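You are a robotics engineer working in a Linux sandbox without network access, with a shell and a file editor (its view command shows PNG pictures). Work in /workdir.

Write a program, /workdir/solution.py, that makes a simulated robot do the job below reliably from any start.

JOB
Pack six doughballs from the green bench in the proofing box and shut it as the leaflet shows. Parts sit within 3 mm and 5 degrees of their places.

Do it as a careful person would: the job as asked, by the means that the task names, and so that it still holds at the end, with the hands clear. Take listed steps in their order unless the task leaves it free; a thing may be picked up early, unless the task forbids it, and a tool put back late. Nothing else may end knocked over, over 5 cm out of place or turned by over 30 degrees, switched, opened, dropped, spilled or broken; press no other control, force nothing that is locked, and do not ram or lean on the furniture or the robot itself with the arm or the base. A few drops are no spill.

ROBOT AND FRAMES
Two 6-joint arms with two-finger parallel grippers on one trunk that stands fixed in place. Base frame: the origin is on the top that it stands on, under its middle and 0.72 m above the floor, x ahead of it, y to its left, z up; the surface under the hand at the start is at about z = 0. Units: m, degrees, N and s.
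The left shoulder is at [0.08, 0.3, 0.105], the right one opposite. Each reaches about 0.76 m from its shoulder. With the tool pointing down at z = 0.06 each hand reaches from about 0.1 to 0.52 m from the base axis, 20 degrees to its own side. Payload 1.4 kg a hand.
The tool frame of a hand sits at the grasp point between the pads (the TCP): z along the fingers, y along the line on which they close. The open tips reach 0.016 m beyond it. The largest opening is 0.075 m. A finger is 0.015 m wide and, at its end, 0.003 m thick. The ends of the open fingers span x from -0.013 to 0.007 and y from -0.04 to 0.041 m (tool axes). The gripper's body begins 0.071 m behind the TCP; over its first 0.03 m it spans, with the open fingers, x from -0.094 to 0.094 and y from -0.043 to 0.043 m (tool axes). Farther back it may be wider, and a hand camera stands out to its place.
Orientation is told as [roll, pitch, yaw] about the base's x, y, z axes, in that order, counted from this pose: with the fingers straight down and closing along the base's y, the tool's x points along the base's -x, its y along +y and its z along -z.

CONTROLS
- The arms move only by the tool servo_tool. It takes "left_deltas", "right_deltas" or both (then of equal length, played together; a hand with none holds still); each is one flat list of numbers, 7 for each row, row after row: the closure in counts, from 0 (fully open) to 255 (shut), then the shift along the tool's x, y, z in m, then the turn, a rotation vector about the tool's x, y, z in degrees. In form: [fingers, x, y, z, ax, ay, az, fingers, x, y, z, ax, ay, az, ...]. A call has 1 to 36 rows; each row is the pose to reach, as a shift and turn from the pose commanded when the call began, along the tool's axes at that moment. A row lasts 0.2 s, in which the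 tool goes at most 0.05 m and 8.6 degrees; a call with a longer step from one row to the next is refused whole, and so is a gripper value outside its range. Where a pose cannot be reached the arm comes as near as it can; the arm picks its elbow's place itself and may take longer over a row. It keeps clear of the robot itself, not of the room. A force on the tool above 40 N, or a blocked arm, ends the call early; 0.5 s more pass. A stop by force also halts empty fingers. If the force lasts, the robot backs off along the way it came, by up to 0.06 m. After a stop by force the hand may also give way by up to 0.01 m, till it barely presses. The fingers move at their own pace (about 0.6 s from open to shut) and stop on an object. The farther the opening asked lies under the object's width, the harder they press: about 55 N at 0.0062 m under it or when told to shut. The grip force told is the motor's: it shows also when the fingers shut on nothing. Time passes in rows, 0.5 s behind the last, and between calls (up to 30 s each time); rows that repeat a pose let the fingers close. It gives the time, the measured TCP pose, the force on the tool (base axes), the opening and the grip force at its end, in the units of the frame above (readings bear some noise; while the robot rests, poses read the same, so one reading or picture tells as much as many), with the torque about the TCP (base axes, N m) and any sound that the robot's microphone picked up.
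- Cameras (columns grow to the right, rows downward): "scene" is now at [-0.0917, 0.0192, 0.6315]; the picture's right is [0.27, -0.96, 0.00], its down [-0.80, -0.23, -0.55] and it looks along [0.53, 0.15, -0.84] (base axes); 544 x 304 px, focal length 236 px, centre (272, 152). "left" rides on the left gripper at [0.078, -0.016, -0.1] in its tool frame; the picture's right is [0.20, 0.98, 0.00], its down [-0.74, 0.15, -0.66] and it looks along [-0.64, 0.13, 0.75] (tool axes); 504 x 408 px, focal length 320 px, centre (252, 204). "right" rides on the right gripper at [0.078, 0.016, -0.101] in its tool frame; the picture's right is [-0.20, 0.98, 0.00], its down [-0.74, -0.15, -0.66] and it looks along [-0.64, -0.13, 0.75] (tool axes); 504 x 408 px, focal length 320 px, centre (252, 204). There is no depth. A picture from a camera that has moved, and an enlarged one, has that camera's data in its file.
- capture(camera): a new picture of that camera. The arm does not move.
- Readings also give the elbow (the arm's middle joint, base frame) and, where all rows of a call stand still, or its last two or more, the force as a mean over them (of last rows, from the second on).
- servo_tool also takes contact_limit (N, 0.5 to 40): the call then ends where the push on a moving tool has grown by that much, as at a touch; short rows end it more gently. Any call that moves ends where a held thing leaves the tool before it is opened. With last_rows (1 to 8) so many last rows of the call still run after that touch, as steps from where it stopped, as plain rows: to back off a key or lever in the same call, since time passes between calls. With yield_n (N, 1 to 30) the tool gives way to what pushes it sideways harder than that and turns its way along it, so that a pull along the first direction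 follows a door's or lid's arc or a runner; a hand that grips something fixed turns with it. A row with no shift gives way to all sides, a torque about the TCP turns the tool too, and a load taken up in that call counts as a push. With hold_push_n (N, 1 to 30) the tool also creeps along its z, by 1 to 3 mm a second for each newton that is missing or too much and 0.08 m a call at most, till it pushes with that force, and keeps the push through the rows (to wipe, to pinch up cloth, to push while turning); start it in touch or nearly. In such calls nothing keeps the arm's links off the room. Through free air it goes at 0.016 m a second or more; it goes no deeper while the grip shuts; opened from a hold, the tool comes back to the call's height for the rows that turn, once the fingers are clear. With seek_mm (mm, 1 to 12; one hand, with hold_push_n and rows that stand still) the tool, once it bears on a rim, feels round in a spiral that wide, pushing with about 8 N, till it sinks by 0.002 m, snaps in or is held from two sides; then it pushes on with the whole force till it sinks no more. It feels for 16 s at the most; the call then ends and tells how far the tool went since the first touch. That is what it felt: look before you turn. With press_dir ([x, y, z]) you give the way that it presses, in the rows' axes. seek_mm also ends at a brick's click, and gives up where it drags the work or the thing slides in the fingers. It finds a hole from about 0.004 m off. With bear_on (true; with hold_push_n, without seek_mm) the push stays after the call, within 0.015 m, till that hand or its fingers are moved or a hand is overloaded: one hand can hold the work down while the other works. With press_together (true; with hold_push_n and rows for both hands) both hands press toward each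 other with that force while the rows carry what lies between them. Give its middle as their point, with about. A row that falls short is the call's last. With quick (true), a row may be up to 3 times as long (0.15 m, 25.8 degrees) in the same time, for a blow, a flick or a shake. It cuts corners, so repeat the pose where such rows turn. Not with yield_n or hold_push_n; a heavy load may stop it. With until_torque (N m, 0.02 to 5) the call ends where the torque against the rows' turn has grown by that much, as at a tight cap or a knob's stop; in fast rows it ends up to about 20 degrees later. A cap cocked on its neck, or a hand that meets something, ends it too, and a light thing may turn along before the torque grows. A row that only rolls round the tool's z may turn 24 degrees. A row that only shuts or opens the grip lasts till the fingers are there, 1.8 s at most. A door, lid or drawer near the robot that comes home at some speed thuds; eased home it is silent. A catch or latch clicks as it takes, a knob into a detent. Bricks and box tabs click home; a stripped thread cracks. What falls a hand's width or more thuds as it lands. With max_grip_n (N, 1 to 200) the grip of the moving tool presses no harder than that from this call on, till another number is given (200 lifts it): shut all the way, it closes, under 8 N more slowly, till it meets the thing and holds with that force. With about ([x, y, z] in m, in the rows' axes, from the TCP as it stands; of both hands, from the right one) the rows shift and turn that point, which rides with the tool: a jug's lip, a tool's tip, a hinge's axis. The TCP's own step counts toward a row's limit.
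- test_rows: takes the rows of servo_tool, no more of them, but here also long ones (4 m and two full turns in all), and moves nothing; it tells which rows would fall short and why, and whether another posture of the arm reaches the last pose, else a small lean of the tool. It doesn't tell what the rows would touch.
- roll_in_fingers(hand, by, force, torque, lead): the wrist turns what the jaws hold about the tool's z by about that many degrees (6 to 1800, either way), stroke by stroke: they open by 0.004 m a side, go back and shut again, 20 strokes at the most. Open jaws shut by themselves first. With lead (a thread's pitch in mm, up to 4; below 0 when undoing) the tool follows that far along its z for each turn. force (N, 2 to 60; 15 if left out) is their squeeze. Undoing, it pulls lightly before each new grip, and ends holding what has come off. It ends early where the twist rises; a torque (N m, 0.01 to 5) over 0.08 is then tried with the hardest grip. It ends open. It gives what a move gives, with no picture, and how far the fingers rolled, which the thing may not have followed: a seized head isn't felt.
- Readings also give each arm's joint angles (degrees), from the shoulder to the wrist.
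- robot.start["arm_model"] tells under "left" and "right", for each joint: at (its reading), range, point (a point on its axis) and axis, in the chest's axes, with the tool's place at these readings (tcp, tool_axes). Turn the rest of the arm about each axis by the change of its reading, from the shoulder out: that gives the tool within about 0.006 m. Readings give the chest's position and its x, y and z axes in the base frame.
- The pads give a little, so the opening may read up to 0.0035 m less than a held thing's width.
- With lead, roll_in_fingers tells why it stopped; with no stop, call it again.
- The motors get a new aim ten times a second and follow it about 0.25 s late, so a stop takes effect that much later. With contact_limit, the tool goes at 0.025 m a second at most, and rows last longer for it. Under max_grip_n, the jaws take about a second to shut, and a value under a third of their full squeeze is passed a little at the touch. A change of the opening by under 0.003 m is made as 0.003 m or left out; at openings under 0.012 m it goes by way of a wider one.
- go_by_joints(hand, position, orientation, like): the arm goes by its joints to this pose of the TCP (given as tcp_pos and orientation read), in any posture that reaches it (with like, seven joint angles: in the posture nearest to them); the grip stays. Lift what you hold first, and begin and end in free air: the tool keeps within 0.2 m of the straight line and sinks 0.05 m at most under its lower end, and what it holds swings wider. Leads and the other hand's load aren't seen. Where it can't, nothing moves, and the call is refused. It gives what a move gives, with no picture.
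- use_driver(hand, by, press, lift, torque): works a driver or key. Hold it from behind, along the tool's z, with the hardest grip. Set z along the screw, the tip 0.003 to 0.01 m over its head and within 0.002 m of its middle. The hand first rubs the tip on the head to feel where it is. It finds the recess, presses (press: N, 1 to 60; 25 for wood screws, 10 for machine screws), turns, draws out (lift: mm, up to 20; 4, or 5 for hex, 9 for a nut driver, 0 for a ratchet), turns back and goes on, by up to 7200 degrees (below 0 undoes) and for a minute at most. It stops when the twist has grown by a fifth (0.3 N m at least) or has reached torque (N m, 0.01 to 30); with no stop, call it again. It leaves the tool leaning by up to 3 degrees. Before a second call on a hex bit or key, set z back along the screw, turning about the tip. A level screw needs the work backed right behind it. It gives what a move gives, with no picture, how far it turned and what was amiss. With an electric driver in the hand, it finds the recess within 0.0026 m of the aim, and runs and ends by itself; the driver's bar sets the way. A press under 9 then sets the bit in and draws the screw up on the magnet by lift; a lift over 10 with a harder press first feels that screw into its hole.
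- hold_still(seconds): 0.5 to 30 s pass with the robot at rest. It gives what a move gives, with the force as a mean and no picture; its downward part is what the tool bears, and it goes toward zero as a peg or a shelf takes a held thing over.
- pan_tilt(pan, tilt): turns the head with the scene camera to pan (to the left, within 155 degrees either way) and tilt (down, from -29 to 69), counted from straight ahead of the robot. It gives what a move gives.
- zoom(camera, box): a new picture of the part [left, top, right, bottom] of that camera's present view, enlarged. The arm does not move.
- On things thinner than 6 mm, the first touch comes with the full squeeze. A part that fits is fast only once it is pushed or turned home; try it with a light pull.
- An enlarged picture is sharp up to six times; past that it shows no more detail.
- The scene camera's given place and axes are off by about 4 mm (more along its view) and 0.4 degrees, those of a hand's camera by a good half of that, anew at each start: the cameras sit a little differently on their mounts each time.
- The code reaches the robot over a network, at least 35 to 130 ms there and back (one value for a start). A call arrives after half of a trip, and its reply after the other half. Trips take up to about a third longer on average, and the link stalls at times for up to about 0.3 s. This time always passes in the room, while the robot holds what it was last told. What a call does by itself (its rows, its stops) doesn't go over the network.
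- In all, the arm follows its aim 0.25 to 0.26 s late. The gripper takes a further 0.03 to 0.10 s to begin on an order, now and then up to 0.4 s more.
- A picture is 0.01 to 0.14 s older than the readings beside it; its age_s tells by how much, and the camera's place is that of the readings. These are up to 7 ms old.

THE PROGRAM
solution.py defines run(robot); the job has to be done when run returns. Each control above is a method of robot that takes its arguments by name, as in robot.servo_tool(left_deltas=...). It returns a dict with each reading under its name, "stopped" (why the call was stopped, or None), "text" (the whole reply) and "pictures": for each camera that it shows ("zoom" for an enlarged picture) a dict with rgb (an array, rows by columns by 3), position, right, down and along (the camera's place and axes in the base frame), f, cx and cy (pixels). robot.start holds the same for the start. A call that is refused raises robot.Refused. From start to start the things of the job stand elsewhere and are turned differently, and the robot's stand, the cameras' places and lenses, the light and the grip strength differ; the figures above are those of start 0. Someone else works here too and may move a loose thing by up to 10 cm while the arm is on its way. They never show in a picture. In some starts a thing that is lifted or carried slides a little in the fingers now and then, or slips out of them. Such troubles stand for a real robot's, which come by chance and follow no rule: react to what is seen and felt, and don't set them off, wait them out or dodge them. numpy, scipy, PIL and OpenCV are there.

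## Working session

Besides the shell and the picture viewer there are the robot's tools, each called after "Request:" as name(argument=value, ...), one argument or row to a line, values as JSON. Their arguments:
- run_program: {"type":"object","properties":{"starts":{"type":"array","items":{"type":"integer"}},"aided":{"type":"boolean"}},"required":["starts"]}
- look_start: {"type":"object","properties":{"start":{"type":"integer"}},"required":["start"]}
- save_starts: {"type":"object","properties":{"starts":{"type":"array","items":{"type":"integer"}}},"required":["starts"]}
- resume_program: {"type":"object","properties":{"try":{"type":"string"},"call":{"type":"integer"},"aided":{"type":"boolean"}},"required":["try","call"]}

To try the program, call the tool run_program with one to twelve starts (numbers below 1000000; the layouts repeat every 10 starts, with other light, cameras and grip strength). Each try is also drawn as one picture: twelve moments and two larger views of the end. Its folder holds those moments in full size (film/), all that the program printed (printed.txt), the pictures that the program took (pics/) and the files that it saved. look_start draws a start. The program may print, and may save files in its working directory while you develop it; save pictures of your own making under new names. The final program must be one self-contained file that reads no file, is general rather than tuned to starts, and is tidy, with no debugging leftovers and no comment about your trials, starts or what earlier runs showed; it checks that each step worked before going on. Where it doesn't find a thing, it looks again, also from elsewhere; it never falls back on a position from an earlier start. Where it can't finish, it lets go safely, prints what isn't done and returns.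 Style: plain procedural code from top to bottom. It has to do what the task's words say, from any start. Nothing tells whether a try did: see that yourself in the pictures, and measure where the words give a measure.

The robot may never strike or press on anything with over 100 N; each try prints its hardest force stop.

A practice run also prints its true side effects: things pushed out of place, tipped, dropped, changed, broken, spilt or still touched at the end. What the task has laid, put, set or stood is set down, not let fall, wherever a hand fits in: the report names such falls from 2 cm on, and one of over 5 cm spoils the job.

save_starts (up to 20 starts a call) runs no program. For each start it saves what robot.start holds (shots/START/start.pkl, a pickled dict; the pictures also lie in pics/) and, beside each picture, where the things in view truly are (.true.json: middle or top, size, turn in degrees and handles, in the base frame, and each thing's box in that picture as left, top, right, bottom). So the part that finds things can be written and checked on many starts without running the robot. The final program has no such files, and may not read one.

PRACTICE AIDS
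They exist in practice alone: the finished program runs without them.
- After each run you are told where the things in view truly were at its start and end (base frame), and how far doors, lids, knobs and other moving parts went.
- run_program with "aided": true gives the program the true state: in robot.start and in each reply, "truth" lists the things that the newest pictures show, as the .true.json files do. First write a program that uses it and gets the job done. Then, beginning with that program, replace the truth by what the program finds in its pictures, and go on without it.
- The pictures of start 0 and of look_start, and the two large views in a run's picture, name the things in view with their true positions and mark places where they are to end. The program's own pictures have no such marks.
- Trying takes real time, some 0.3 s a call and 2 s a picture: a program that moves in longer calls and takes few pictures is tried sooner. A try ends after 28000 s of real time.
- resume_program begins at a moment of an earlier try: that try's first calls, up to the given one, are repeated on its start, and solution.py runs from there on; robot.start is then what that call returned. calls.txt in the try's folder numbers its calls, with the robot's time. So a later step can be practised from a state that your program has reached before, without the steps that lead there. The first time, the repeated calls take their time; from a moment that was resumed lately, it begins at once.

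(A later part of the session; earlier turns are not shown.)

```bash
cd /workdir && cat src/b_zhold.py src/d_lid.py src/e_plugs.py
```

```text
# ---------------------------------------------------------------- holding and letting go

def outlook(hand, bearing, radius=0.21):
    """A pose near the shoulder from which the hand's camera looks over the bench."""
    spot = S[hand]["points"][0] + radius * level((0, 0, 0), bearing)[:3, 0]
    return hand_pose((*spot[:2], CRUISE), bearing)


def take_hold(hand, thing, hold, width):
    """Grip the lid or the box where it is this wide, with a last look from just above."""
    S[hand]["opening"] = min(OPEN, width + 0.037)
    for attempt in range(5):
        hover = within_reach(hand, raised(pose_of(thing) @ hold, 0.045 if attempt else 0.07))
        if hover is None:
            raise Trouble("the %s is out of the %s hand's reach" % (thing, hand))
        travel(hand, hover, hover[2, 3] if attempt else max(CRUISE, hover[2, 3]))
        find(thing)
        seen = measure_thing(look(hand), thing, search=0.008 if attempt else 0.02)
        if attempt and seen and distance(hover, raised(pose_of(thing) @ hold, 0.045)) < 0.012:
            break
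    else:
        raise Trouble("the %s's place stays in doubt" % thing)
    settle(hand, raised(pose_of(thing) @ hold, 0.025), 0.0015)
    settle(hand, pose_of(thing) @ hold, 0.0012)
    if abs(grip(hand, 0) - width) > 0.005:
        raise Trouble("the fingers missed the %s" % thing)


def note_held(hand, thing, cruise, direct=False):
    """Note how a thing sits in the hand, and the way to take it back if need be."""
    S["in hand"] = inverse(tool_of(hand)) @ thing
    S["holder"], S["way back"] = hand, (tool_of(hand), cruise, direct)


def held(hand):
    return tool_of(hand) @ S["in hand"]


def release(hand, rise):
    """Open the fingers a little and lift them clear. The grip's limit stays as it is."""
    S[hand]["opening"] = min(OPEN, S[hand]["width"] + 0.018)
    servo(hand, [np.eye(4)] * 3)
    S.pop("in hand", None)
    go(hand, within_reach(hand, raised(tool_of(hand), rise)), speed=0.1)


def lower_till_touch(hand, depth):
    tool, count = tool_of(hand), int(depth / 0.005) + 1
    servo(hand, [inverse(tool) @ raised(tool, -depth * (i + 1) / count) for i in range(count)],
          contact_limit=10)


def let_go(hand):
    """Set down what the hand holds where it was taken, and lift the hand."""
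    try:
        if "in hand" in S and S[hand]["width"] > SHUT:
            source, cruise, direct = S["way back"]
            if distance(tool_of(hand), source) > 0.01:
                travel(hand, raised(source, 0.025), cruise, 0.1, direct)
                lower_till_touch(hand, 0.025)
    except Trouble:
        lower_till_touch(hand, min(0.17, max(0.005, tool_of(hand)[2, 3] - 0.03)))
    try:
        release(hand, max(0.005, min(0.04, CRUISE - tool_of(hand)[2, 3])))
    except Trouble as trouble:
        print("the hand stays where it is, as", trouble)


def recover(hand, trouble):
    """Get ready for a new try after a mishap, trusting the arm's readings a little less."""
    print("trying again, as", trouble)
    S["doubt"][SLOT[hand + " arm"], SLOT[hand + " arm"]] += 0.05 * ARM_DOUBT
    let_go(hand)


# ---------------------------------------------------------------- sliding the box

def slide_box(goal, top):
    """Slide the box to this pose by its near tab. Top is what shows from above: box or lid."""
    tab = pose_of("box") @ hand_pose((-0.141, 0, RIM + 0.004), 0, 15)
    take_hold("left", top, inverse(pose_of(top)) @ tab, 2 * TAB_Y)
    start, asked, flat = tool_of("left"), np.zeros(6), np.array([1, 1, 0, 0, 0, 1])
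    for _ in range(3):
        step = flat * step_between(tool_of("left"), goal @ inverse(pose_of("box")) @ start)
        go("left", nudged(tool_of("left"), step), speed=0.03)
        asked += step
    strain = asked - flat * step_between(start, tool_of("left"))
    go("left", nudged(tool_of("left"), -strain), speed=0.03)
    for thing in {"box", top}:
        suppose_slid(thing, tool_of("left") @ inverse(start))
    release("left", 0.04)
    travel("left", outlook("left", 45))


def restore_box():
    """Slide the open box back if someone has moved it, perhaps out of reach or in the way."""
    if distance(pose_of("box"), S["box's place"]) > 0.03 and S["slides"] < 3:
        S["slides"] += 1
        slide_box(S["box's place"], "box")
        find("box")
# ---------------------------------------------------------------- the lid

SEAT = frame((0, 0, RIM + LID_THICK + 0.0007))  # the shut lid, in the frame of the box
LID_CRUISE = 0.135


def lid_goal(hand, hold):
    """Where in the box's frame this hand is to put the lid, holding it like this, or None.

    Only the left hand can set it square. The right one lays it askew on the rim for the left,
    as near the middle as it can reach.
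    """
    askew = [level((-0.55 * shift, -0.85 * shift, SEAT[2, 3] + LIP), 35)
             for shift in np.arange(0.02, 0.115, 0.01)]
    for goal in [SEAT] if hand == "left" else askew:
        if solve(hand, shifted(pose_of("box") @ goal @ hold, (0.005, 0.005, 0.032))) is not None:
            return goal
    return None


def lid_plan():
    """The hand that is to take the lid next, and its hold on the handle in the lid's frame."""
    for hand, along, leans in (("left", 0, (10, 20, 30)), ("right", -0.018, (38, 30, 20))):
        for lean in leans:
            hold = hand_pose((along, 0, 0.0205), 0, lean)
            grasp = pose_of("lid") @ hold
            if all(solve(hand, raised(grasp, rise)) is not None for rise in (0, 0.045)) and \
                    lid_goal(hand, hold) is not None:
                return hand, hold
    raise Trouble("neither hand can bring the lid to the box")


def see_held_lid(hand):
    """Measure how the lid hangs in the hand."""
    suppose("lid", held(hand), spread(0.005, 3))
    if S[hand]["width"] < SHUT:
        raise Trouble("the lid slipped from the fingers")
    if not measure_thing(look("scene", outline_of("lid")), "lid", search=0.012):
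        suppose("lid", held(hand), spread(0.012, 10))
        if not measure_thing(S["last scene"], "lid", search=0.03):
            raise Trouble("the lid does not show where the hand holds it")
    S["in hand"] = inverse(tool_of(hand)) @ pose_of("lid")


def steer_lid(hand, goal, tolerance):
    """Bring the held lid to this pose in the box's frame, by what the head's camera sees."""
    for _ in range(5):
        settle(hand, pose_of("box") @ goal @ inverse(S["in hand"]), tolerance / 2, 0.1, 1)
        see_held_lid(hand)
        miss = step_between(pose_of("lid"), pose_of("box") @ goal) * (1, 1, 0.3, 0.05, 0.05, 0.15)
        if np.linalg.norm(miss) < tolerance:
            break


def move_lid(hand, hold):
    take_hold(hand, "lid", hold, 2 * HANDLE[1])
    note_held(hand, pose_of("lid"), LID_CRUISE + 0.02, direct=True)
    height = LID_CRUISE - 0.01 * (hand == "left")
    go(hand, raised(tool_of(hand), max(0.015, height - pose_of("lid")[2, 3])), speed=0.1)
    see_held_lid(hand)
    find("box", lid_hulls())
    goal = lid_goal(hand, inverse(S["in hand"]))
    if goal is None:
        raise Trouble("the box is out of the %s hand's reach" % hand)
    go(hand, pose_of("box") @ raised(goal, height - goal[2, 3]) @ inverse(S["in hand"]), speed=0.1)
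    see_held_lid(hand)
    find("box", lid_hulls())
    if hand == "left":
        steer_lid(hand, raised(goal, LIP + 0.005), 0.002)
    else:
        steer_lid(hand, raised(goal, 0.012), 0.008)
    settle(hand, pose_of("box") @ raised(goal, -0.001) @ inverse(S["in hand"]), 0.0015, 0.03, 2)
    see_held_lid(hand)
    release(hand, 0.04)


def find_lid_and_box():
    """Find both. Where the lid lies on the box, the box is taken to have moved along with it."""
    before = pose_of("lid")
    if S["doubt"][SLOT["lid"], SLOT["lid"]].any():
        S["doubt"][SLOT["lid"], SLOT["lid"]] += spread(0.003, 1.5)
    find("lid")
    try:
        find("box", lid_hulls())
    except Trouble:
        suppose_slid("box", pose_of("lid") @ inverse(before))
        if not measure_thing(look("scene", outline_of("box")), "box", lid_hulls(), 0.015):
            raise


def fit_lid():
    hand = "left"
    for _ in range(8):
        try:
            travel(hand, outlook(hand, 45 if hand == "left" else -15), 0.175)
            find_lid_and_box()
            if gap_between(pose_of("lid"), pose_of("box") @ SEAT) < 0.6 * LIP:
                return
            if pose_of("lid")[2, 3] < 0.02:
                restore_box()
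            hand, hold = lid_plan()
            move_lid(hand, hold)
        except Trouble as trouble:
            recover(hand, trouble)
    raise Trouble("the lid is not shut")
# ---------------------------------------------------------------- the pegs and the bung

PLUG_CRUISE = 0.175
PLUG_ROOM = 0.02  # how much wider than a plug's head the fingers open


def plug_hulls(kind, pose):
    return [carry(pose, body) for body in plug_bodies(kind)]


def plug_solids(plugs):
    solids = []
    for kind, pose in plugs:
        radius, height = PLUGS[kind][:2]
        solids.append(block(pose, (-radius, -radius, 0), (radius, radius, height)))
    return solids


def lid_solids(lid):
    return [block(lid, (-HALF_X, -HALF_Y, -RIM), (HALF_X, HALF_Y, 0)),
            block(lid, (-TAB_X, -TAB_Y, -0.02), (TAB_X, TAB_Y, 0)), block(lid, -HANDLE, HANDLE)]


def fit_plug(shot, kind, guess, doubt, search, with_shank=False, share=0.55):
    """The pose of the peg or bung that is about here, or None."""
    pixel = distance(camera_pose(shot), guess) / shot["f"]
    result = fit(shot, plug_edges(kind, with_shank), guess, doubt, free_view(shot), search,
                 max(1, 0.0003 / pixel))
    return result["pose"] if result["share"] > share and result["count"] > 20 else None


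def plug_spots(shot, kind):
    """Poses in which pegs or the bung may stand in their block, by colour alone."""
    radius, height = PLUGS[kind][:2]
    places = spots(shot, kind, BLOCK_TOP + 0.6 * height, radius, free_view(shot, lid_hulls()))
    poses, solids = [frame((*place[:2], BLOCK_TOP)) for place in places], lid_solids(pose_of("lid"))
    return [pose for pose in poses if clearance(pose[None, :3, 3], solids) > 0.01
            and np.linalg.norm(pose[:2, 3] - S["left"]["points"][0, :2]) < 0.5]


def find_plugs(camera):
    """The pegs and the bung that this camera sees standing in their block."""
    whole, plugs = look(camera), []
    for kind in PLUGS:
        for guess in plug_spots(whole, kind)[:4]:
            shot = look(camera, guess[None, :3, 3], 0.03)
            pose = fit_plug(shot, kind, guess, spread([0.005, 0.005, 0.001], 0.5), 0.006)
            if pose is not None and all(distance(pose, other) > 0.015 for _, other in plugs):
                plugs.append((kind, pose))
    return plugs


def search_plugs(kind):
    """Look for a plug of this kind from the head, then from the hand. Gives all that show."""
    for camera, bearing in (("scene", None), ("left", -50), ("left", -5), ("scene", 100)):
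        if bearing is not None:
            travel("left", raised(outlook("left", bearing, 0.16), 0.03), PLUG_CRUISE)
        plugs = find_plugs(camera)
        if any(seen == kind for seen, _ in plugs):
            return plugs
    raise Trouble("no %s is to be seen" % kind)


def plug_hold(lean):
    """The hand's pose in the frame of a plug that it holds by the head."""
    return hand_pose((0, 0, 0.0115), 0, lean) @ frame((0.002, 0, -0.009))


def best_yaw(place, hold, points, solids, rise, yaws):
    """The cost and yaw of the best way to have the hold at this place, or None."""
    options = []
    for yaw in yaws:
        room = clearance(carry(level(place, yaw) @ hold, points), solids)
        if room > 0.002:
            options.append((abs(yaw - yaws.mean()) / 90 + 200 * max(0, 0.012 - room), yaw))
    for cost, yaw in sorted(options):
        pose = level(place, yaw) @ hold
        outward = (pose[:3, 3] - S["left"]["points"][0]) * (1, 1, 0)
        outward *= 0.008 / np.linalg.norm(outward)
        if solve("left", shifted(pose, outward + (0, 0, rise))) is not None and \
                can_reach("left", pose, PLUG_CRUISE) and can_come_down("left", pose):
            return cost, yaw
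    return None


def seat_solids(lid):
    """What stands up from the shut lid, and the lid itself a little lower than it is."""
    fitted = plug_solids((kind, lid @ frame(seat)) for kind, seat in S["fitted"])
    return fitted + [block(lid, -HANDLE, HANDLE),
                     block(lid, (-TAB_X, -HALF_Y, -RIM), (TAB_X, HALF_Y, -0.01))]


def plug_plan(kind, seat, plugs, lid):
    """Which plug to take, with what hold, and the hand's yaws at block and seat; or None."""
    points = gripper_points("left", 2 * PLUGS[kind][0] + PLUG_ROOM)
    place, plans = carry(lid, seat), []
    for lean in (15, 20, 10, 25, 30, 0, 35, 40):
        if plans and min(plan[0] for plan in plans) < abs(lean - 15) / 20 + 0.2:
            break
        hold = plug_hold(lean)
        put = best_yaw(place, hold, points, seat_solids(lid), 0.035,
                       bearing_of("left", frame(place)) + np.arange(-60, 61, 10))
        for plug in plugs if put else ():
            others = plug_solids(other for other in plugs if other is not plug)
            take = plug[0] == kind and best_yaw(
                plug[1][:3, 3], hold, points, lid_solids(lid) + robot_solids() + others, 0.045,
                bearing_of("left", plug[1]) + np.arange(-120, 121, 10))
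            if take:
                cost = take[0] + put[0] + abs(lean - 15) / 20
                plans.append((cost, plug[1], hold, take[1], put[1]))
    return min(plans, key=lambda plan: plan[0])[1:] if plans else None


def make_room(kind, seat, plugs):
    """Slide the shut box to where the hand gets at plug and seat; if it can be, where it stood."""
    lid, heads = pose_of("lid"), np.array([pose[:3, 3] for _, pose in plugs])
    back = step_between(pose_of("box"), S["box's place"])[:2]
    for shift in (back, (0.035, 0), (-0.035, 0), (0.035, -0.04), (0.06, 0), (-0.07, 0)):
        slid = shifted(lid, (*shift, 0))
        room = min(0.04, clearance(heads, lid_solids(lid)))
        if np.hypot(*shift) > 0.02 and clearance(heads, lid_solids(slid)) >= room and \
                plug_plan(kind, seat, plugs, slid):
            slide_box(shifted(pose_of("box"), (*shift, 0)), "lid")
            return
    raise Trouble("the left hand can't bring a %s to its hole" % kind)


def take_plug(kind, plug, hold, yaw):
    """Grip a standing plug by its head, with a last look from just above it."""
    S["left"]["opening"] = 2 * PLUGS[kind][0] + PLUG_ROOM
    travel("left", raised(level(plug[:3, 3], yaw) @ hold, 0.045), PLUG_CRUISE)
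    for rise, doubt in ((0.028, 0.008), (0, 0.002)):
        shot = look("left", raised(plug, 0.009)[None, :3, 3], 0.02 + 2 * doubt)
        plug = fit_plug(shot, kind, plug, spread([doubt, doubt, 0.002], 0.7), 1.5 * doubt)
        if plug is None:
            raise Trouble("a %s is not where it was" % kind)
        plug = level(plug[:3, 3], yaw)
        settle("left", raised(plug @ hold, rise), 0.0012)
    if abs(grip("left", 0) - 2 * PLUGS[kind][0]) > 0.005:
        raise Trouble("the fingers missed the %s" % kind)
    note_held("left", plug, PLUG_CRUISE)


def see_held_plug(kind, shot):
    """Measure how the plug sits in the hand."""
    if S["left"]["width"] < SHUT:
        raise Trouble("a %s slipped from the fingers" % kind)
    for shift, turn in ((0.002, 3), (0.005, 15)):
        plug = fit_plug(shot, kind, held("left"), spread(shift, turn), 2 * shift, with_shank=True)
        if plug is not None:
            S["in hand"] = inverse(tool_of("left")) @ plug
            return
    raise Trouble("the %s does not show between the fingers" % kind)


def over_seat(seat, yaw, height):
    """The hand's pose that has the held plug upright at this height over its seat."""
    return level(carry(pose_of("lid"), seat + (0, 0, height)), yaw) @ inverse(S["in hand"])


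def off_seat(seat, plug):
    return carry(inverse(pose_of("lid")), plug[:3, 3]) - seat


def aim_plug(kind, seat, yaw):
    """Bring the plug's tip just over its hole, looking at both with the hand's camera."""
    length = PLUGS[kind][3]
    for height in (0.02, 0.008, 0.004, 0.004, 0.004):
        settle("left", over_seat(seat, yaw, length + height), 0.001 + height / 10, 0.1, 2)
        both = [carry(held("left"), (0, 0, 0.018)), carry(pose_of("lid"), seat)]
        shot = look("left", both, 0.035)
        see_held_plug(kind, shot)
        if not measure_thing(shot, "lid", plug_hulls(kind, held("left")), 0.005, count=25):
            find("lid", plug_hulls(kind, held("left")))
        miss = off_seat(seat, held("left"))
        if miss[2] < length + 0.01 and np.hypot(*miss[:2]) < 0.001 and tilt_of(held("left")) < 2.5:
            break


def push(force, **options):
    """Press the held plug straight down; tells whether it was heard to snap in."""
    reply = servo("left", [np.eye(4)] * 12, hold_push_n=force,
                  press_dir=[float(x) for x in -tool_of("left")[2, :3]], **options)
    return any(sound in str(reply.get("heard")) for sound in ("snap", "click"))


def press_plug(kind, seat, yaw, in_hole):
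    """Feel the held plug into its hole and press it home; tells whether it snapped in."""
    for _ in range(3):
        if not in_hole:
            aim_plug(kind, seat, yaw)
            if push(25, seek_mm=4):
                return True
        if off_seat(seat, held("left"))[2] < 0.5 * PLUGS[kind][3]:
            return push(30)
        go("left", raised(tool_of("left"), 0.015), speed=0.05)
        in_hole = False
    raise Trouble("the %s does not go into its hole" % kind)


def plug_at(kind, seat):
    """The plug that the head's camera sees standing in this seat, or None."""
    guess = pose_of("lid") @ frame(seat)
    shot = look("scene", guess[None, :3, 3], 0.04)
    if sample(shot["rgb"], project(shot, carry(guess, [[(0, 0, 0.012)]])))[0, 0] @ REDDISH < 25:
        return None
    return fit_plug(shot, kind, guess, spread([0.0005, 0.0005, 0.005], 1), 0.006, share=0.4)


def fit_one_plug(kind, seat):
    """Go on until this seat holds its plug, flush and pressed home."""
    presses, snapped = 0, False
    for _ in range(7):
        try:
            travel("left", outlook("left", 45), PLUG_CRUISE)
            find("lid")
            standing = plug_at(kind, seat)
            if standing is not None and off_seat(seat, standing)[2] < 0.0025 and \
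                    (snapped or presses > 1):
                S["fitted"].append((kind, seat))
                return
            plugs = search_plugs(kind) if standing is None else [(kind, standing)]
            plan = plug_plan(kind, seat, plugs, pose_of("lid"))
            if plan is None:
                make_room(kind, seat, plugs)
                continue
            plug, hold, take_yaw, put_yaw = plan
            take_plug(kind, plug, hold, take_yaw if standing is None else put_yaw)
            if standing is None:
                go("left", raised(tool_of("left"), 0.03), speed=0.05)
                travel("left", over_seat(seat, put_yaw, PLUGS[kind][3] + 0.035), PLUG_CRUISE)
                find("lid", plug_hulls(kind, held("left")))
            snapped = press_plug(kind, seat, put_yaw, standing is not None)
            presses += 1
            release("left", 0.035)
        except Trouble as trouble:
            recover("left", trouble)
    raise Trouble("a %s is not home" % kind)


def fit_pegs():
    for side in (1, -1):
        fit_one_plug("peg", np.array([side * HOLE_X, 0, 0]))


def fit_bung():
    fit_one_plug("bung", VENT)
```

Request:
run_program(
  starts=[5100,5211,5322,5433,5544,5655,5766,5877],
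)

```text
start 5100: the program ran to its end; ended at 333 s after 263 calls; force stops 0; side effects: none; picture: runs/055_start5100/film.png
truly, at the start (base frame, m): doughball middle [0.209, 0.512, 0.028]; proofing box top [0.41, 0.16, 0.004], turned -93.0 degrees; doughball middle [0.307, 0.624, 0.028]; doughball middle [0.307, 0.398, 0.028]; doughball middle [0.209, 0.624, 0.028]; proofing box middle [0.41, 0.16, 0.045], turned -93.0 degrees; proofing box lid middle [0.355, -0.183, 0.019], turned -87.0 degrees; vent bung middle [0.129, 0.093, 0.029], turned 161.0 degrees; locking peg middle [0.173, 0.215, 0.027], turned 161.0 degrees; locking peg middle [0.151, 0.154, 0.027], turned 161.0 degrees; red towel middle [0.299, -0.548, 0.022], its own corners [[0.256, -0.653, 0.026], [0.387, -0.613, 0.003], [0.309, -0.586, 0.06], [0.2, -0.44, 0.003]], 19% lying open; proofing leaflet middle [0.564, 0.54, 0.133], turned -90.0 degrees; peg block middle [0.151, 0.154, 0.013], turned 161.0 degrees
truly, at the end (base frame, m): doughball middle [0.462, 0.079, 0.032]; proofing box middle [0.41, 0.16, 0.045], turned -93.0 degrees; proofing box lid middle [0.411, 0.161, 0.101], turned -93.0 degrees; vent bung middle [0.407, 0.076, 0.102], turned -160.0 degrees; locking peg middle [0.277, 0.167, 0.095], turned 135.0 degrees; locking peg middle [0.543, 0.154, 0.095], turned 174.0 degrees; red towel middle [0.299, -0.548, 0.022], its own corners [[0.256, -0.653, 0.026], [0.387, -0.613, 0.003], [0.309, -0.586, 0.06], [0.2, -0.44, 0.003]], 19% lying open; peg block middle [0.151, 0.154, 0.013], turned 161.0 degrees; proofing leaflet middle [0.564, 0.54, 0.133], turned -90.0 degrees; fire grate middle [0.243, 0.852, 0.018], turned 0.0 degrees
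Done: six doughballs are in the box; lid, pegs and bung are home.

start 5211: the program ran to its end; ended at 324 s after 258 calls; force stops 0; side effects: none; picture: runs/055_start5211/film.png
truly, at the start (base frame, m): proofing box top [0.4, 0.17, 0.004], turned -90.0 degrees; doughball middle [0.307, 0.51, 0.027]; doughball middle [0.209, 0.512, 0.028]; doughball middle [0.307, 0.624, 0.028]; doughball middle [0.307, 0.398, 0.028]; doughball middle [0.209, 0.624, 0.028]; proofing box middle [0.4, 0.17, 0.045], turned -90.0 degrees; proofing box lid middle [0.405, -0.155, 0.019], turned -88.0 degrees; vent bung middle [0.161, 0.056, 0.029], turned 178.0 degrees; locking peg middle [0.165, 0.186, 0.027], turned 178.0 degrees; locking peg middle [0.163, 0.121, 0.027], turned 178.0 degrees; proofing leaflet middle [0.564, 0.54, 0.133], turned -90.0 degrees; red towel middle [0.299, -0.548, 0.022], its own corners [[0.256, -0.653, 0.026], [0.387, -0.613, 0.003], [0.309, -0.586, 0.06], [0.2, -0.44, 0.003]], 19% lying open; peg block middle [0.163, 0.121, 0.013], turned 178.0 degrees; filler stopper middle [0.475, -0.535, -0.158], turned 180.0 degrees; basil pot middle [0.575, -0.54, -0.122], turned -90.0 degrees
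truly, at the end (base frame, m): doughball middle [0.453, 0.097, 0.032]; proofing box middle [0.4, 0.17, 0.045], turned -90.0 degrees; proofing box lid middle [0.401, 0.169, 0.101], turned -90.0 degrees; vent bung middle [0.401, 0.084, 0.102], turned -147.0 degrees; locking peg middle [0.267, 0.17, 0.095], turned 163.0 degrees; locking peg middle [0.533, 0.17, 0.095], turned -148.0 degrees; red towel middle [0.299, -0.548, 0.022], its own corners [[0.256, -0.653, 0.026], [0.387, -0.613, 0.003], [0.309, -0.586, 0.06], [0.2, -0.44, 0.003]], 19% lying open; peg block middle [0.163, 0.12, 0.013], turned 178.0 degrees; proofing leaflet middle [0.564, 0.54, 0.133], turned -90.0 degrees; fire grate middle [0.243, 0.852, 0.018], turned 0.0 degrees
Done: six doughballs are in the box; lid, pegs and bung are home.

start 5322: the program ran to its end; ended at 358 s after 294 calls; force stops 0; side effects: none; picture: runs/055_start5322/film.png
truly, at the start (base frame, m): doughball middle [0.209, 0.512, 0.028]; proofing box top [0.387, 0.156, 0.004], turned -90.0 degrees; doughball middle [0.307, 0.624, 0.028]; doughball middle [0.307, 0.398, 0.028]; doughball middle [0.209, 0.624, 0.028]; proofing box middle [0.387, 0.156, 0.045], turned -90.0 degrees; proofing box lid middle [0.377, -0.205, 0.019], turned -77.0 degrees; vent bung middle [0.167, 0.099, 0.029], turned -174.0 degrees; locking peg middle [0.153, 0.228, 0.027], turned -174.0 degrees; locking peg middle [0.16, 0.163, 0.027], turned -174.0 degrees; proofing leaflet middle [0.522, 0.538, 0.133], turned -91.0 degrees; red towel middle [0.299, -0.548, 0.022], its own corners [[0.256, -0.653, 0.026], [0.387, -0.613, 0.003], [0.309, -0.586, 0.06], [0.2, -0.44, 0.003]], 19% lying open; peg block middle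 [0.16, 0.163, 0.013], turned -174.0 degrees
truly, at the end (base frame, m): doughball middle [0.44, 0.084, 0.032]; proofing box middle [0.387, 0.156, 0.045], turned -90.0 degrees; proofing box lid middle [0.386, 0.157, 0.101], turned -90.0 degrees; vent bung middle [0.386, 0.072, 0.102], turned -148.0 degrees; locking peg middle [0.254, 0.156, 0.095], turned 147.0 degrees; locking peg middle [0.52, 0.157, 0.095], turned -166.0 degrees; red towel middle [0.299, -0.548, 0.022], its own corners [[0.256, -0.653, 0.026], [0.387, -0.613, 0.003], [0.309, -0.586, 0.06], [0.2, -0.44, 0.003]], 19% lying open; peg block middle [0.162, 0.166, 0.013], turned -173.0 degrees; proofing leaflet middle [0.522, 0.538, 0.133], turned -91.0 degrees; fire grate middle [0.243, 0.852, 0.018], turned 0.0 degrees
Done: six doughballs are in the box; lid, pegs and bung are home.

start 5433: the program ran to its end; ended at 343 s after 267 calls; force stops 0; side effects: none; picture: runs/055_start5433/film.png
truly, at the start (base frame, m): doughball middle [0.209, 0.512, 0.028]; proofing box top [0.404, 0.157, 0.004], turned -91.0 degrees; doughball middle [0.209, 0.624, 0.028]; doughball middle [0.307, 0.624, 0.028]; doughball middle [0.307, 0.51, 0.027]; doughball middle [0.307, 0.398, 0.028]; proofing box middle [0.404, 0.157, 0.045], turned -91.0 degrees; proofing box lid middle [0.375, -0.169, 0.019], turned -91.0 degrees; vent bung middle [0.146, 0.035, 0.029], turned 170.0 degrees; locking peg middle [0.169, 0.163, 0.027], turned 170.0 degrees; locking peg middle [0.158, 0.099, 0.027], turned 170.0 degrees; proofing leaflet middle [0.56, 0.536, 0.133], turned -89.0 degrees; red towel middle [0.299, -0.548, 0.022], its own corners [[0.256, -0.653, 0.026], [0.387, -0.613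, 0.003], [0.309, -0.586, 0.06], [0.2, -0.44, 0.003]], 19% lying open; peg block middle [0.158, 0.099, 0.013], turned 170.0 degrees
truly, at the end (base frame, m): doughball middle [0.457, 0.077, 0.032]; proofing box middle [0.404, 0.157, 0.045], turned -91.0 degrees; proofing box lid middle [0.404, 0.157, 0.101], turned -91.0 degrees; vent bung middle [0.402, 0.072, 0.102], turned -154.0 degrees; locking peg middle [0.271, 0.16, 0.095], turned 166.0 degrees; locking peg middle [0.537, 0.153, 0.095], turned -148.0 degrees; red towel middle [0.299, -0.548, 0.022], its own corners [[0.256, -0.653, 0.026], [0.387, -0.613, 0.003], [0.309, -0.586, 0.06], [0.2, -0.44, 0.003]], 19% lying open; proofing leaflet middle [0.56, 0.536, 0.133], turned -89.0 degrees; peg block middle [0.156, 0.097, 0.013], turned 170.0 degrees; fire grate middle [0.243, 0.852, 0.018], turned 0.0 degrees
Done: six doughballs are in the box; lid, pegs and bung are home.

start 5544: the program ran to its end; ended at 346 s after 281 calls; force stops 0; side effects: none; picture: runs/055_start5544/film.png
truly, at the start (base frame, m): doughball middle [0.307, 0.398, 0.028]; proofing box top [0.397, 0.151, 0.004], turned -90.0 degrees; doughball middle [0.307, 0.624, 0.028]; doughball middle [0.209, 0.399, 0.028]; doughball middle [0.209, 0.512, 0.028]; doughball middle [0.209, 0.624, 0.028]; proofing box middle [0.397, 0.151, 0.045], turned -90.0 degrees; proofing box lid middle [0.336, -0.215, 0.019], turned -79.0 degrees; vent bung middle [0.175, 0.061, 0.029], turned -160.0 degrees; locking peg middle [0.132, 0.184, 0.027], turned -160.0 degrees; locking peg middle [0.154, 0.123, 0.027], turned -160.0 degrees; proofing leaflet middle [0.532, 0.54, 0.133], turned -91.0 degrees; red towel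 middle [0.299, -0.548, 0.022], its own corners [[0.256, -0.653, 0.026], [0.387, -0.613, 0.003], [0.309, -0.586, 0.06], [0.2, -0.44, 0.003]], 19% lying open; peg block middle [0.154, 0.123, 0.013], turned -160.0 degrees; filler stopper middle [0.475, -0.535, -0.158], turned 180.0 degrees; basil pot middle [0.575, -0.54, -0.122], turned -90.0 degrees
truly, at the end (base frame, m): doughball middle [0.455, 0.071, 0.032]; proofing box middle [0.397, 0.151, 0.045], turned -90.0 degrees; proofing box lid middle [0.397, 0.152, 0.101], turned -90.0 degrees; vent bung middle [0.397, 0.067, 0.102], turned -132.0 degrees; locking peg middle [0.264, 0.151, 0.095], turned -86.0 degrees; locking peg middle [0.53, 0.151, 0.095], turned -123.0 degrees; red towel middle [0.299, -0.548, 0.022], its own corners [[0.256, -0.653, 0.026], [0.387, -0.613, 0.003], [0.309, -0.586, 0.06], [0.2, -0.44, 0.003]], 19% lying open; proofing leaflet middle [0.532, 0.54, 0.133], turned -91.0 degrees; peg block middle [0.158, 0.122, 0.013], turned -160.0 degrees; fire grate middle [0.243, 0.852, 0.018], turned 0.0 degrees
Done: six doughballs are in the box; lid, pegs and bung are home.

start 5655: the program ran to its end; ended at 341 s after 264 calls; force stops 0; side effects: none; picture: runs/055_start5655/film.png
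truly, at the start (base frame, m): doughball middle [0.307, 0.624, 0.028]; proofing box top [0.4, 0.17, 0.004], turned -90.0 degrees; doughball middle [0.209, 0.512, 0.028]; doughball middle [0.209, 0.624, 0.028]; doughball middle [0.307, 0.398, 0.028]; proofing box middle [0.4, 0.17, 0.045], turned -90.0 degrees; proofing box lid middle [0.387, -0.216, 0.019], turned -69.0 degrees; vent bung middle [0.158, 0.064, 0.029], turned 166.0 degrees; locking peg middle [0.189, 0.19, 0.027], turned 166.0 degrees; locking peg middle [0.173, 0.127, 0.027], turned 166.0 degrees; red towel middle [0.299, -0.548, 0.022], its own corners [[0.256, -0.653, 0.026], [0.387, -0.613, 0.003], [0.309, -0.586, 0.06], [0.2, -0.44, 0.003]], 19% lying open; proofing leaflet middle [0.564, 0.54, 0.133], turned -90.0 degrees; peg block middle [0.173, 0.127, 0.013], turned 166.0 degrees; filler stopper middle [0.475, -0.535, -0.158], turned 180.0 degrees; basil pot middle [0.575, -0.54, -0.122], turned -90.0 degrees
truly, at the end (base frame, m): doughball middle [0.454, 0.097, 0.032]; proofing box middle [0.4, 0.17, 0.045], turned -90.0 degrees; proofing box lid middle [0.4, 0.169, 0.101], turned -90.0 degrees; vent bung middle [0.4, 0.085, 0.102], turned -156.0 degrees; locking peg middle [0.267, 0.17, 0.095], turned 155.0 degrees; locking peg middle [0.533, 0.17, 0.095], turned -163.0 degrees; red towel middle [0.299, -0.548, 0.022], its own corners [[0.256, -0.653, 0.026], [0.387, -0.613, 0.003], [0.309, -0.586, 0.06], [0.2, -0.44, 0.003]], 19% lying open; peg block middle [0.175, 0.127, 0.013], turned 166.0 degrees; proofing leaflet middle [0.564, 0.54, 0.133], turned -90.0 degrees; fire grate middle [0.243, 0.852, 0.018], turned 0.0 degrees
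Done: six doughballs are in the box; lid, pegs and bung are home.

start 5766: the program ran to its end; ended at 365 s after 284 calls; force stops 0; side effects: none; picture: runs/055_start5766/film.png
truly, at the start (base frame, m): proofing box top [0.395, 0.167, 0.004], turned -91.0 degrees; doughball middle [0.307, 0.624, 0.028]; doughball middle [0.209, 0.624, 0.028]; doughball middle [0.307, 0.398, 0.028]; doughball middle [0.209, 0.512, 0.028]; proofing box middle [0.395, 0.167, 0.045], turned -91.0 degrees; proofing box lid middle [0.342, -0.166, 0.019], turned -88.0 degrees; vent bung middle [0.14, 0.088, 0.029], turned 161.0 degrees; locking peg middle [0.182, 0.21, 0.027], turned 161.0 degrees; locking peg middle [0.161, 0.149, 0.027], turned 161.0 degrees; red towel middle [0.299, -0.548, 0.022], its own corners [[0.256, -0.653, 0.026], [0.387, -0.613, 0.003], [0.309, -0.586, 0.06], [0.2, -0.44, 0.003]], 19% lying open; peg block middle [0.161, 0.149, 0.013], turned 161.0 degrees; proofing leaflet middle [0.574, 0.543, 0.133], turned -90.0 degrees; filler stopper middle [0.475, -0.535, -0.158], turned 180.0 degrees; basil pot middle [0.575, -0.54, -0.122], turned -90.0 degrees
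truly, at the end (base frame, m): doughball middle [0.453, 0.083, 0.032]; proofing box middle [0.398, 0.163, 0.045], turned -91.0 degrees; proofing box lid middle [0.398, 0.163, 0.101], turned -91.0 degrees; vent bung middle [0.396, 0.078, 0.102], turned -163.0 degrees; locking peg middle [0.265, 0.165, 0.095], turned 132.0 degrees; locking peg middle [0.531, 0.16, 0.095], turned 178.0 degrees; red towel middle [0.299, -0.548, 0.022], its own corners [[0.256, -0.653, 0.026], [0.387, -0.613, 0.003], [0.309, -0.586, 0.06], [0.2, -0.44, 0.003]], 19% lying open; peg block middle [0.167, 0.15, 0.013], turned 161.0 degrees; proofing leaflet middle [0.574, 0.543, 0.133], turned -90.0 degrees; fire grate middle [0.243, 0.852, 0.018], turned 0.0 degrees
Done: six doughballs are in the box; lid, pegs and bung are home.

start 5877: the program ran to its end; ended at 354 s after 279 calls; force stops 0; side effects: none; picture: runs/055_start5877/film.png
truly, at the start (base frame, m): proofing box top [0.428, 0.163, 0.004], turned -91.0 degrees; doughball middle [0.209, 0.512, 0.028]; doughball middle [0.307, 0.624, 0.028]; doughball middle [0.307, 0.398, 0.028]; doughball middle [0.209, 0.624, 0.028]; proofing box middle [0.428, 0.163, 0.045], turned -91.0 degrees; proofing box lid middle [0.348, -0.217, 0.019], turned -95.0 degrees; vent bung middle [0.163, 0.093, 0.029], turned 150.0 degrees; locking peg middle [0.229, 0.206, 0.027], turned 150.0 degrees; locking peg middle [0.196, 0.149, 0.027], turned 150.0 degrees; peg block middle [0.196, 0.149, 0.013], turned 150.0 degrees; proofing leaflet middle [0.564, 0.54, 0.133], turned -90.0 degrees; red towel middle [0.299, -0.548, 0.022], its own corners [[0.256, -0.653, 0.026], [0.387, -0.613, 0.003], [0.309, -0.586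, 0.06], [0.2, -0.44, 0.003]], 19% lying open
truly, at the end (base frame, m): doughball middle [0.485, 0.082, 0.032]; proofing box middle [0.428, 0.163, 0.045], turned -91.0 degrees; proofing box lid middle [0.428, 0.162, 0.101], turned -91.0 degrees; vent bung middle [0.427, 0.077, 0.102], turned -178.0 degrees; locking peg middle [0.295, 0.165, 0.095], turned 132.0 degrees; locking peg middle [0.561, 0.16, 0.095], turned 161.0 degrees; red towel middle [0.299, -0.548, 0.022], its own corners [[0.256, -0.653, 0.026], [0.387, -0.613, 0.003], [0.309, -0.586, 0.06], [0.2, -0.44, 0.003]], 19% lying open; peg block middle [0.197, 0.148, 0.013], turned 149.0 degrees; proofing leaflet middle [0.564, 0.54, 0.133], turned -90.0 degrees; fire grate middle [0.243, 0.852, 0.018], turned 0.0 degrees
Done: six doughballs are in the box; lid, pegs and bung are home.
```

Request:
run_program(
  starts=[5988,6099,6110,6221,6332,6443,6554,6665],
)

```text
start 5988: the program ran to its end; ended at 341 s after 271 calls; force stops 0; side effects: none; picture: runs/056_start5988/film.png
truly, at the start (base frame, m): doughball middle [0.209, 0.399, 0.028]; proofing box top [0.404, 0.164, 0.004], turned -88.0 degrees; doughball middle [0.209, 0.512, 0.028]; doughball middle [0.307, 0.398, 0.028]; doughball middle [0.209, 0.624, 0.028]; doughball middle [0.307, 0.624, 0.028]; proofing box middle [0.404, 0.164, 0.045], turned -88.0 degrees; proofing box lid middle [0.312, -0.168, 0.019], turned -88.0 degrees; vent bung middle [0.197, 0.051, 0.029], turned -166.0 degrees; locking peg middle [0.165, 0.177, 0.027], turned -166.0 degrees; locking peg middle [0.181, 0.114, 0.027], turned -166.0 degrees; red towel middle [0.299, -0.548, 0.022], its own corners [[0.256, -0.653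, 0.026], [0.387, -0.613, 0.003], [0.309, -0.586, 0.06], [0.2, -0.44, 0.003]], 19% lying open; proofing leaflet middle [0.564, 0.54, 0.133], turned -90.0 degrees; peg block middle [0.181, 0.114, 0.013], turned -166.0 degrees; filler stopper middle [0.475, -0.535, -0.158], turned 180.0 degrees; basil pot middle [0.575, -0.54, -0.122], turned -90.0 degrees
truly, at the end (base frame, m): doughball middle [0.463, 0.086, 0.033]; proofing box middle [0.404, 0.164, 0.045], turned -88.0 degrees; proofing box lid middle [0.405, 0.164, 0.101], turned -88.0 degrees; vent bung middle [0.408, 0.079, 0.102], turned -136.0 degrees; locking peg middle [0.271, 0.159, 0.095], turned 175.0 degrees; locking peg middle [0.537, 0.168, 0.095], turned -121.0 degrees; red towel middle [0.299, -0.548, 0.022], its own corners [[0.256, -0.653, 0.026], [0.387, -0.613, 0.003], [0.309, -0.586, 0.06], [0.2, -0.44, 0.003]], 19% lying open; peg block middle [0.184, 0.116, 0.013], turned -165.0 degrees; proofing leaflet middle [0.564, 0.54, 0.133], turned -90.0 degrees; fire grate middle [0.243, 0.852, 0.018], turned 0.0 degrees
Done: six doughballs are in the box; lid, pegs and bung are home.

start 6099: the program ran to its end; ended at 366 s after 293 calls; force stops 0; side effects: none; picture: runs/056_start6099/film.png
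truly, at the start (base frame, m): proofing box top [0.415, 0.159, 0.004], turned -87.0 degrees; doughball middle [0.307, 0.624, 0.028]; doughball middle [0.209, 0.399, 0.028]; doughball middle [0.307, 0.398, 0.028]; doughball middle [0.209, 0.624, 0.028]; doughball middle [0.209, 0.512, 0.028]; proofing box middle [0.415, 0.159, 0.045], turned -87.0 degrees; proofing box lid middle [0.425, -0.214, 0.019], turned -78.0 degrees; vent bung middle [0.182, 0.123, 0.029], turned 171.0 degrees; locking peg middle [0.202, 0.252, 0.027], turned 171.0 degrees; locking peg middle [0.192, 0.187, 0.027], turned 171.0 degrees; peg block middle [0.192, 0.187, 0.013], turned 171.0 degrees; red towel middle [0.299, -0.548, 0.022], its own corners [[0.256, -0.653, 0.026], [0.387, -0.613, 0.003], [0.309, -0.586, 0.06], [0.2, -0.44, 0.003]], 19% lying open; proofing leaflet middle [0.564, 0.54, 0.133], turned -90.0 degrees; filler stopper middle [0.475, -0.535, -0.158], turned 180.0 degrees; basil pot middle [0.575, -0.54, -0.122], turned -90.0 degrees
truly, at the end (base frame, m): proofing box middle [0.415, 0.159, 0.045], turned -87.0 degrees; proofing box lid middle [0.415, 0.159, 0.101], turned -87.0 degrees; vent bung middle [0.42, 0.074, 0.102], turned -166.0 degrees; locking peg middle [0.547, 0.166, 0.095], turned 145.0 degrees; locking peg middle [0.282, 0.152, 0.095], turned 158.0 degrees; red towel middle [0.299, -0.548, 0.022], its own corners [[0.256, -0.653, 0.026], [0.387, -0.613, 0.003], [0.309, -0.586, 0.06], [0.2, -0.44, 0.003]], 19% lying open; peg block middle [0.193, 0.188, 0.013], turned 171.0 degrees; proofing leaflet middle [0.564, 0.54, 0.133], turned -90.0 degrees; fire grate middle [0.243, 0.852, 0.018], turned 0.0 degrees
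trying again, as the right hand does not get to where it should
Done: six doughballs are in the box; lid, pegs and bung are home.

start 6110: the program ran to its end; ended at 336 s after 266 calls; force stops 0; side effects: none; picture: runs/056_start6110/film.png
truly, at the start (base frame, m): doughball middle [0.209, 0.512, 0.028]; proofing box top [0.41, 0.16, 0.004], turned -93.0 degrees; doughball middle [0.307, 0.624, 0.028]; doughball middle [0.307, 0.398, 0.028]; doughball middle [0.209, 0.624, 0.028]; proofing box middle [0.41, 0.16, 0.045], turned -93.0 degrees; proofing box lid middle [0.355, -0.183, 0.019], turned -87.0 degrees; vent bung middle [0.129, 0.093, 0.029], turned 161.0 degrees; locking peg middle [0.173, 0.215, 0.027], turned 161.0 degrees; locking peg middle [0.151, 0.154, 0.027], turned 161.0 degrees; red towel middle [0.299, -0.548, 0.022], its own corners [[0.256, -0.653, 0.026], [0.387, -0.613, 0.003], [0.309, -0.586, 0.06], [0.2, -0.44, 0.003]], 19% lying open; proofing leaflet middle [0.564, 0.54, 0.133], turned -90.0 degrees; peg block middle [0.151, 0.154, 0.013], turned 161.0 degrees
truly, at the end (base frame, m): doughball middle [0.461, 0.078, 0.032]; proofing box middle [0.41, 0.16, 0.045], turned -93.0 degrees; proofing box lid middle [0.41, 0.16, 0.101], turned -92.0 degrees; vent bung middle [0.406, 0.075, 0.102], turned -162.0 degrees; locking peg middle [0.277, 0.166, 0.095], turned 135.0 degrees; locking peg middle [0.543, 0.154, 0.095], turned 172.0 degrees; red towel middle [0.299, -0.548, 0.022], its own corners [[0.256, -0.653, 0.026], [0.387, -0.613, 0.003], [0.309, -0.586, 0.06], [0.2, -0.44, 0.003]], 19% lying open; peg block middle [0.154, 0.156, 0.013], turned 161.0 degrees; proofing leaflet middle [0.564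, 0.54, 0.133], turned -90.0 degrees; fire grate middle [0.243, 0.852, 0.018], turned 0.0 degrees
Done: six doughballs are in the box; lid, pegs and bung are home.

start 6221: the program ran to its end; ended at 343 s after 288 calls; force stops 0; side effects: none; picture: runs/056_start6221/film.png
truly, at the start (base frame, m): proofing box top [0.4, 0.17, 0.004], turned -90.0 degrees; doughball middle [0.307, 0.51, 0.027]; doughball middle [0.209, 0.512, 0.028]; doughball middle [0.307, 0.624, 0.028]; doughball middle [0.307, 0.398, 0.028]; doughball middle [0.209, 0.624, 0.028]; proofing box middle [0.4, 0.17, 0.045], turned -90.0 degrees; proofing box lid middle [0.405, -0.155, 0.019], turned -88.0 degrees; vent bung middle [0.161, 0.056, 0.029], turned 178.0 degrees; locking peg middle [0.165, 0.186, 0.027], turned 178.0 degrees; locking peg middle [0.163, 0.121, 0.027], turned 178.0 degrees; proofing leaflet middle [0.564, 0.54, 0.133], turned -90.0 degrees; red towel middle [0.299, -0.548, 0.022], its own corners [[0.256, -0.653, 0.026], [0.387, -0.613, 0.003], [0.309, -0.586, 0.06], [0.2, -0.44, 0.003]], 19% lying open; peg block middle [0.163, 0.121, 0.013], turned 178.0 degrees; filler stopper middle [0.475, -0.535, -0.158], turned 180.0 degrees; basil pot middle [0.575, -0.54, -0.122], turned -90.0 degrees
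truly, at the end (base frame, m): doughball middle [0.453, 0.096, 0.032]; proofing box middle [0.4, 0.17, 0.045], turned -90.0 degrees; proofing box lid middle [0.4, 0.17, 0.101], turned -90.0 degrees; vent bung middle [0.4, 0.085, 0.102], turned -147.0 degrees; locking peg middle [0.267, 0.17, 0.095], turned 163.0 degrees; locking peg middle [0.533, 0.17, 0.095], turned -148.0 degrees; red towel middle [0.299, -0.548, 0.022], its own corners [[0.256, -0.653, 0.026], [0.387, -0.613, 0.003], [0.309, -0.586, 0.06], [0.2, -0.44, 0.003]], 19% lying open; peg block middle [0.168, 0.122, 0.013], turned 178.0 degrees; proofing leaflet middle [0.564, 0.54, 0.133], turned -90.0 degrees; fire grate middle [0.243, 0.852, 0.018], turned 0.0 degrees
Done: six doughballs are in the box; lid, pegs and bung are home.

start 6332: the program ran to its end; ended at 410 s after 336 calls; force stops 0; side effects: none; picture: runs/056_start6332/film.png
truly, at the start (base frame, m): doughball middle [0.209, 0.512, 0.028]; proofing box top [0.387, 0.156, 0.004], turned -90.0 degrees; doughball middle [0.307, 0.624, 0.028]; doughball middle [0.307, 0.398, 0.028]; doughball middle [0.209, 0.624, 0.028]; proofing box middle [0.387, 0.156, 0.045], turned -90.0 degrees; proofing box lid middle [0.377, -0.205, 0.019], turned -77.0 degrees; vent bung middle [0.167, 0.099, 0.029], turned -174.0 degrees; locking peg middle [0.153, 0.228, 0.027], turned -174.0 degrees; locking peg middle [0.16, 0.163, 0.027], turned -174.0 degrees; proofing leaflet middle [0.522, 0.538, 0.133], turned -91.0 degrees; red towel middle [0.299, -0.548, 0.022], its own corners [[0.256, -0.653, 0.026], [0.387, -0.613, 0.003], [0.309, -0.586, 0.06], [0.2, -0.44, 0.003]], 19% lying open; peg block middle [0.16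, 0.163, 0.013], turned -174.0 degrees
truly, at the end (base frame, m): proofing box middle [0.355, 0.156, 0.045], turned -90.0 degrees; proofing box lid middle [0.355, 0.157, 0.101], turned -90.0 degrees; vent bung middle [0.356, 0.072, 0.102], turned -90.0 degrees; locking peg middle [0.222, 0.156, 0.095], turned 130.0 degrees; locking peg middle [0.488, 0.157, 0.095], turned -166.0 degrees; red towel middle [0.299, -0.548, 0.022], its own corners [[0.256, -0.653, 0.026], [0.387, -0.613, 0.003], [0.309, -0.586, 0.06], [0.2, -0.44, 0.003]], 19% lying open; peg block middle [0.163, 0.163, 0.013], turned -173.0 degrees; proofing leaflet middle [0.522, 0.538, 0.133], turned -91.0 degrees; fire grate middle [0.243, 0.852, 0.018], turned 0.0 degrees
Done: six doughballs are in the box; lid, pegs and bung are home.

start 6443: the program ran to its end; ended at 336 s after 279 calls; force stops 0; side effects: none; picture: runs/056_start6443/film.png
truly, at the start (base frame, m): doughball middle [0.209, 0.512, 0.028]; proofing box top [0.404, 0.157, 0.004], turned -91.0 degrees; doughball middle [0.209, 0.624, 0.028]; doughball middle [0.307, 0.624, 0.028]; doughball middle [0.307, 0.51, 0.027]; doughball middle [0.307, 0.398, 0.028]; proofing box middle [0.404, 0.157, 0.045], turned -91.0 degrees; proofing box lid middle [0.375, -0.169, 0.019], turned -91.0 degrees; vent bung middle [0.146, 0.035, 0.029], turned 170.0 degrees; locking peg middle [0.169, 0.163, 0.027], turned 170.0 degrees; locking peg middle [0.158, 0.099, 0.027], turned 170.0 degrees; proofing leaflet middle [0.56, 0.536, 0.133], turned -89.0 degrees; red towel middle [0.299, -0.548, 0.022], its own corners [[0.256, -0.653, 0.026], [0.387, -0.613, 0.003], [0.309, -0.586, 0.06], [0.2, -0.44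, 0.003]], 19% lying open; peg block middle [0.158, 0.099, 0.013], turned 170.0 degrees
truly, at the end (base frame, m): doughball middle [0.456, 0.077, 0.032]; proofing box middle [0.404, 0.157, 0.045], turned -91.0 degrees; proofing box lid middle [0.404, 0.156, 0.101], turned -91.0 degrees; vent bung middle [0.402, 0.071, 0.102], turned -157.0 degrees; locking peg middle [0.271, 0.16, 0.095], turned 163.0 degrees; locking peg middle [0.537, 0.153, 0.095], turned -144.0 degrees; red towel middle [0.299, -0.548, 0.022], its own corners [[0.256, -0.653, 0.026], [0.387, -0.613, 0.003], [0.309, -0.586, 0.06], [0.2, -0.44, 0.003]], 19% lying open; proofing leaflet middle [0.56, 0.536, 0.133], turned -89.0 degrees; peg block middle [0.159, 0.101, 0.013], turned 169.0 degrees; fire grate middle [0.243, 0.852, 0.018], turned 0.0 degrees
Done: six doughballs are in the box; lid, pegs and bung are home.

start 6554: the program ran to its end; ended at 385 s after 314 calls; force stops 0; side effects: none; picture: runs/056_start6554/film.png
truly, at the start (base frame, m): doughball middle [0.307, 0.398, 0.028]; proofing box top [0.397, 0.151, 0.004], turned -90.0 degrees; doughball middle [0.307, 0.624, 0.028]; doughball middle [0.209, 0.399, 0.028]; doughball middle [0.209, 0.512, 0.028]; doughball middle [0.209, 0.624, 0.028]; proofing box middle [0.397, 0.151, 0.045], turned -90.0 degrees; proofing box lid middle [0.336, -0.215, 0.019], turned -79.0 degrees; vent bung middle [0.175, 0.061, 0.029], turned -160.0 degrees; locking peg middle [0.132, 0.184, 0.027], turned -160.0 degrees; locking peg middle [0.154, 0.123, 0.027], turned -160.0 degrees; proofing leaflet middle [0.532, 0.54, 0.133], turned -91.0 degrees; red towel middle [0.299, -0.548, 0.022], its own corners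 [[0.256, -0.653, 0.026], [0.387, -0.613, 0.003], [0.309, -0.586, 0.06], [0.2, -0.44, 0.003]], 19% lying open; peg block middle [0.154, 0.123, 0.013], turned -160.0 degrees
truly, at the end (base frame, m): doughball middle [0.454, 0.072, 0.032]; proofing box middle [0.397, 0.151, 0.045], turned -90.0 degrees; proofing box lid middle [0.398, 0.151, 0.101], turned -90.0 degrees; vent bung middle [0.398, 0.066, 0.102], turned -131.0 degrees; locking peg middle [0.264, 0.151, 0.095], turned 153.0 degrees; locking peg middle [0.53, 0.151, 0.095], turned -123.0 degrees; red towel middle [0.299, -0.548, 0.022], its own corners [[0.256, -0.653, 0.026], [0.387, -0.613, 0.003], [0.309, -0.586, 0.06], [0.2, -0.44, 0.003]], 19% lying open; proofing leaflet middle [0.532, 0.54, 0.133], turned -91.0 degrees; peg block middle [0.154, 0.121, 0.013], turned -161.0 degrees; fire grate middle [0.243, 0.852, 0.018], turned 0.0 degrees
Done: six doughballs are in the box; lid, pegs and bung are home.

start 6665: the program ran to its end; ended at 341 s after 271 calls; force stops 0; side effects: none; picture: runs/056_start6665/film.png
truly, at the start (base frame, m): doughball middle [0.307, 0.624, 0.028]; proofing box top [0.4, 0.17, 0.004], turned -90.0 degrees; doughball middle [0.209, 0.512, 0.028]; doughball middle [0.209, 0.624, 0.028]; doughball middle [0.307, 0.398, 0.028]; proofing box middle [0.4, 0.17, 0.045], turned -90.0 degrees; proofing box lid middle [0.387, -0.216, 0.019], turned -69.0 degrees; vent bung middle [0.158, 0.064, 0.029], turned 166.0 degrees; locking peg middle [0.189, 0.19, 0.027], turned 166.0 degrees; locking peg middle [0.173, 0.127, 0.027], turned 166.0 degrees; red towel middle [0.299, -0.548, 0.022], its own corners [[0.256, -0.653, 0.026],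 [0.387, -0.613, 0.003], [0.309, -0.586, 0.06], [0.2, -0.44, 0.003]], 19% lying open; proofing leaflet middle [0.564, 0.54, 0.133], turned -90.0 degrees; peg block middle [0.173, 0.127, 0.013], turned 166.0 degrees; filler stopper middle [0.475, -0.535, -0.158], turned 180.0 degrees; basil pot middle [0.575, -0.54, -0.122], turned -90.0 degrees
truly, at the end (base frame, m): doughball middle [0.454, 0.09, 0.032]; proofing box middle [0.4, 0.17, 0.045], turned -90.0 degrees; proofing box lid middle [0.4, 0.17, 0.101], turned -90.0 degrees; vent bung middle [0.4, 0.085, 0.102], turned -160.0 degrees; locking peg middle [0.267, 0.17, 0.095], turned 154.0 degrees; locking peg middle [0.533, 0.17, 0.095], turned -162.0 degrees; red towel middle [0.299, -0.548, 0.022], its own corners [[0.256, -0.653, 0.026], [0.387, -0.613, 0.003], [0.309, -0.586, 0.06], [0.2, -0.44, 0.003]], 19% lying open; peg block middle [0.18, 0.129, 0.013], turned 167.0 degrees; proofing leaflet middle [0.564, 0.54, 0.133], turned -90.0 degrees; fire grate middle [0.243, 0.852, 0.018], turned 0.0 degrees
Done: six doughballs are in the box; lid, pegs and bung are home.
```

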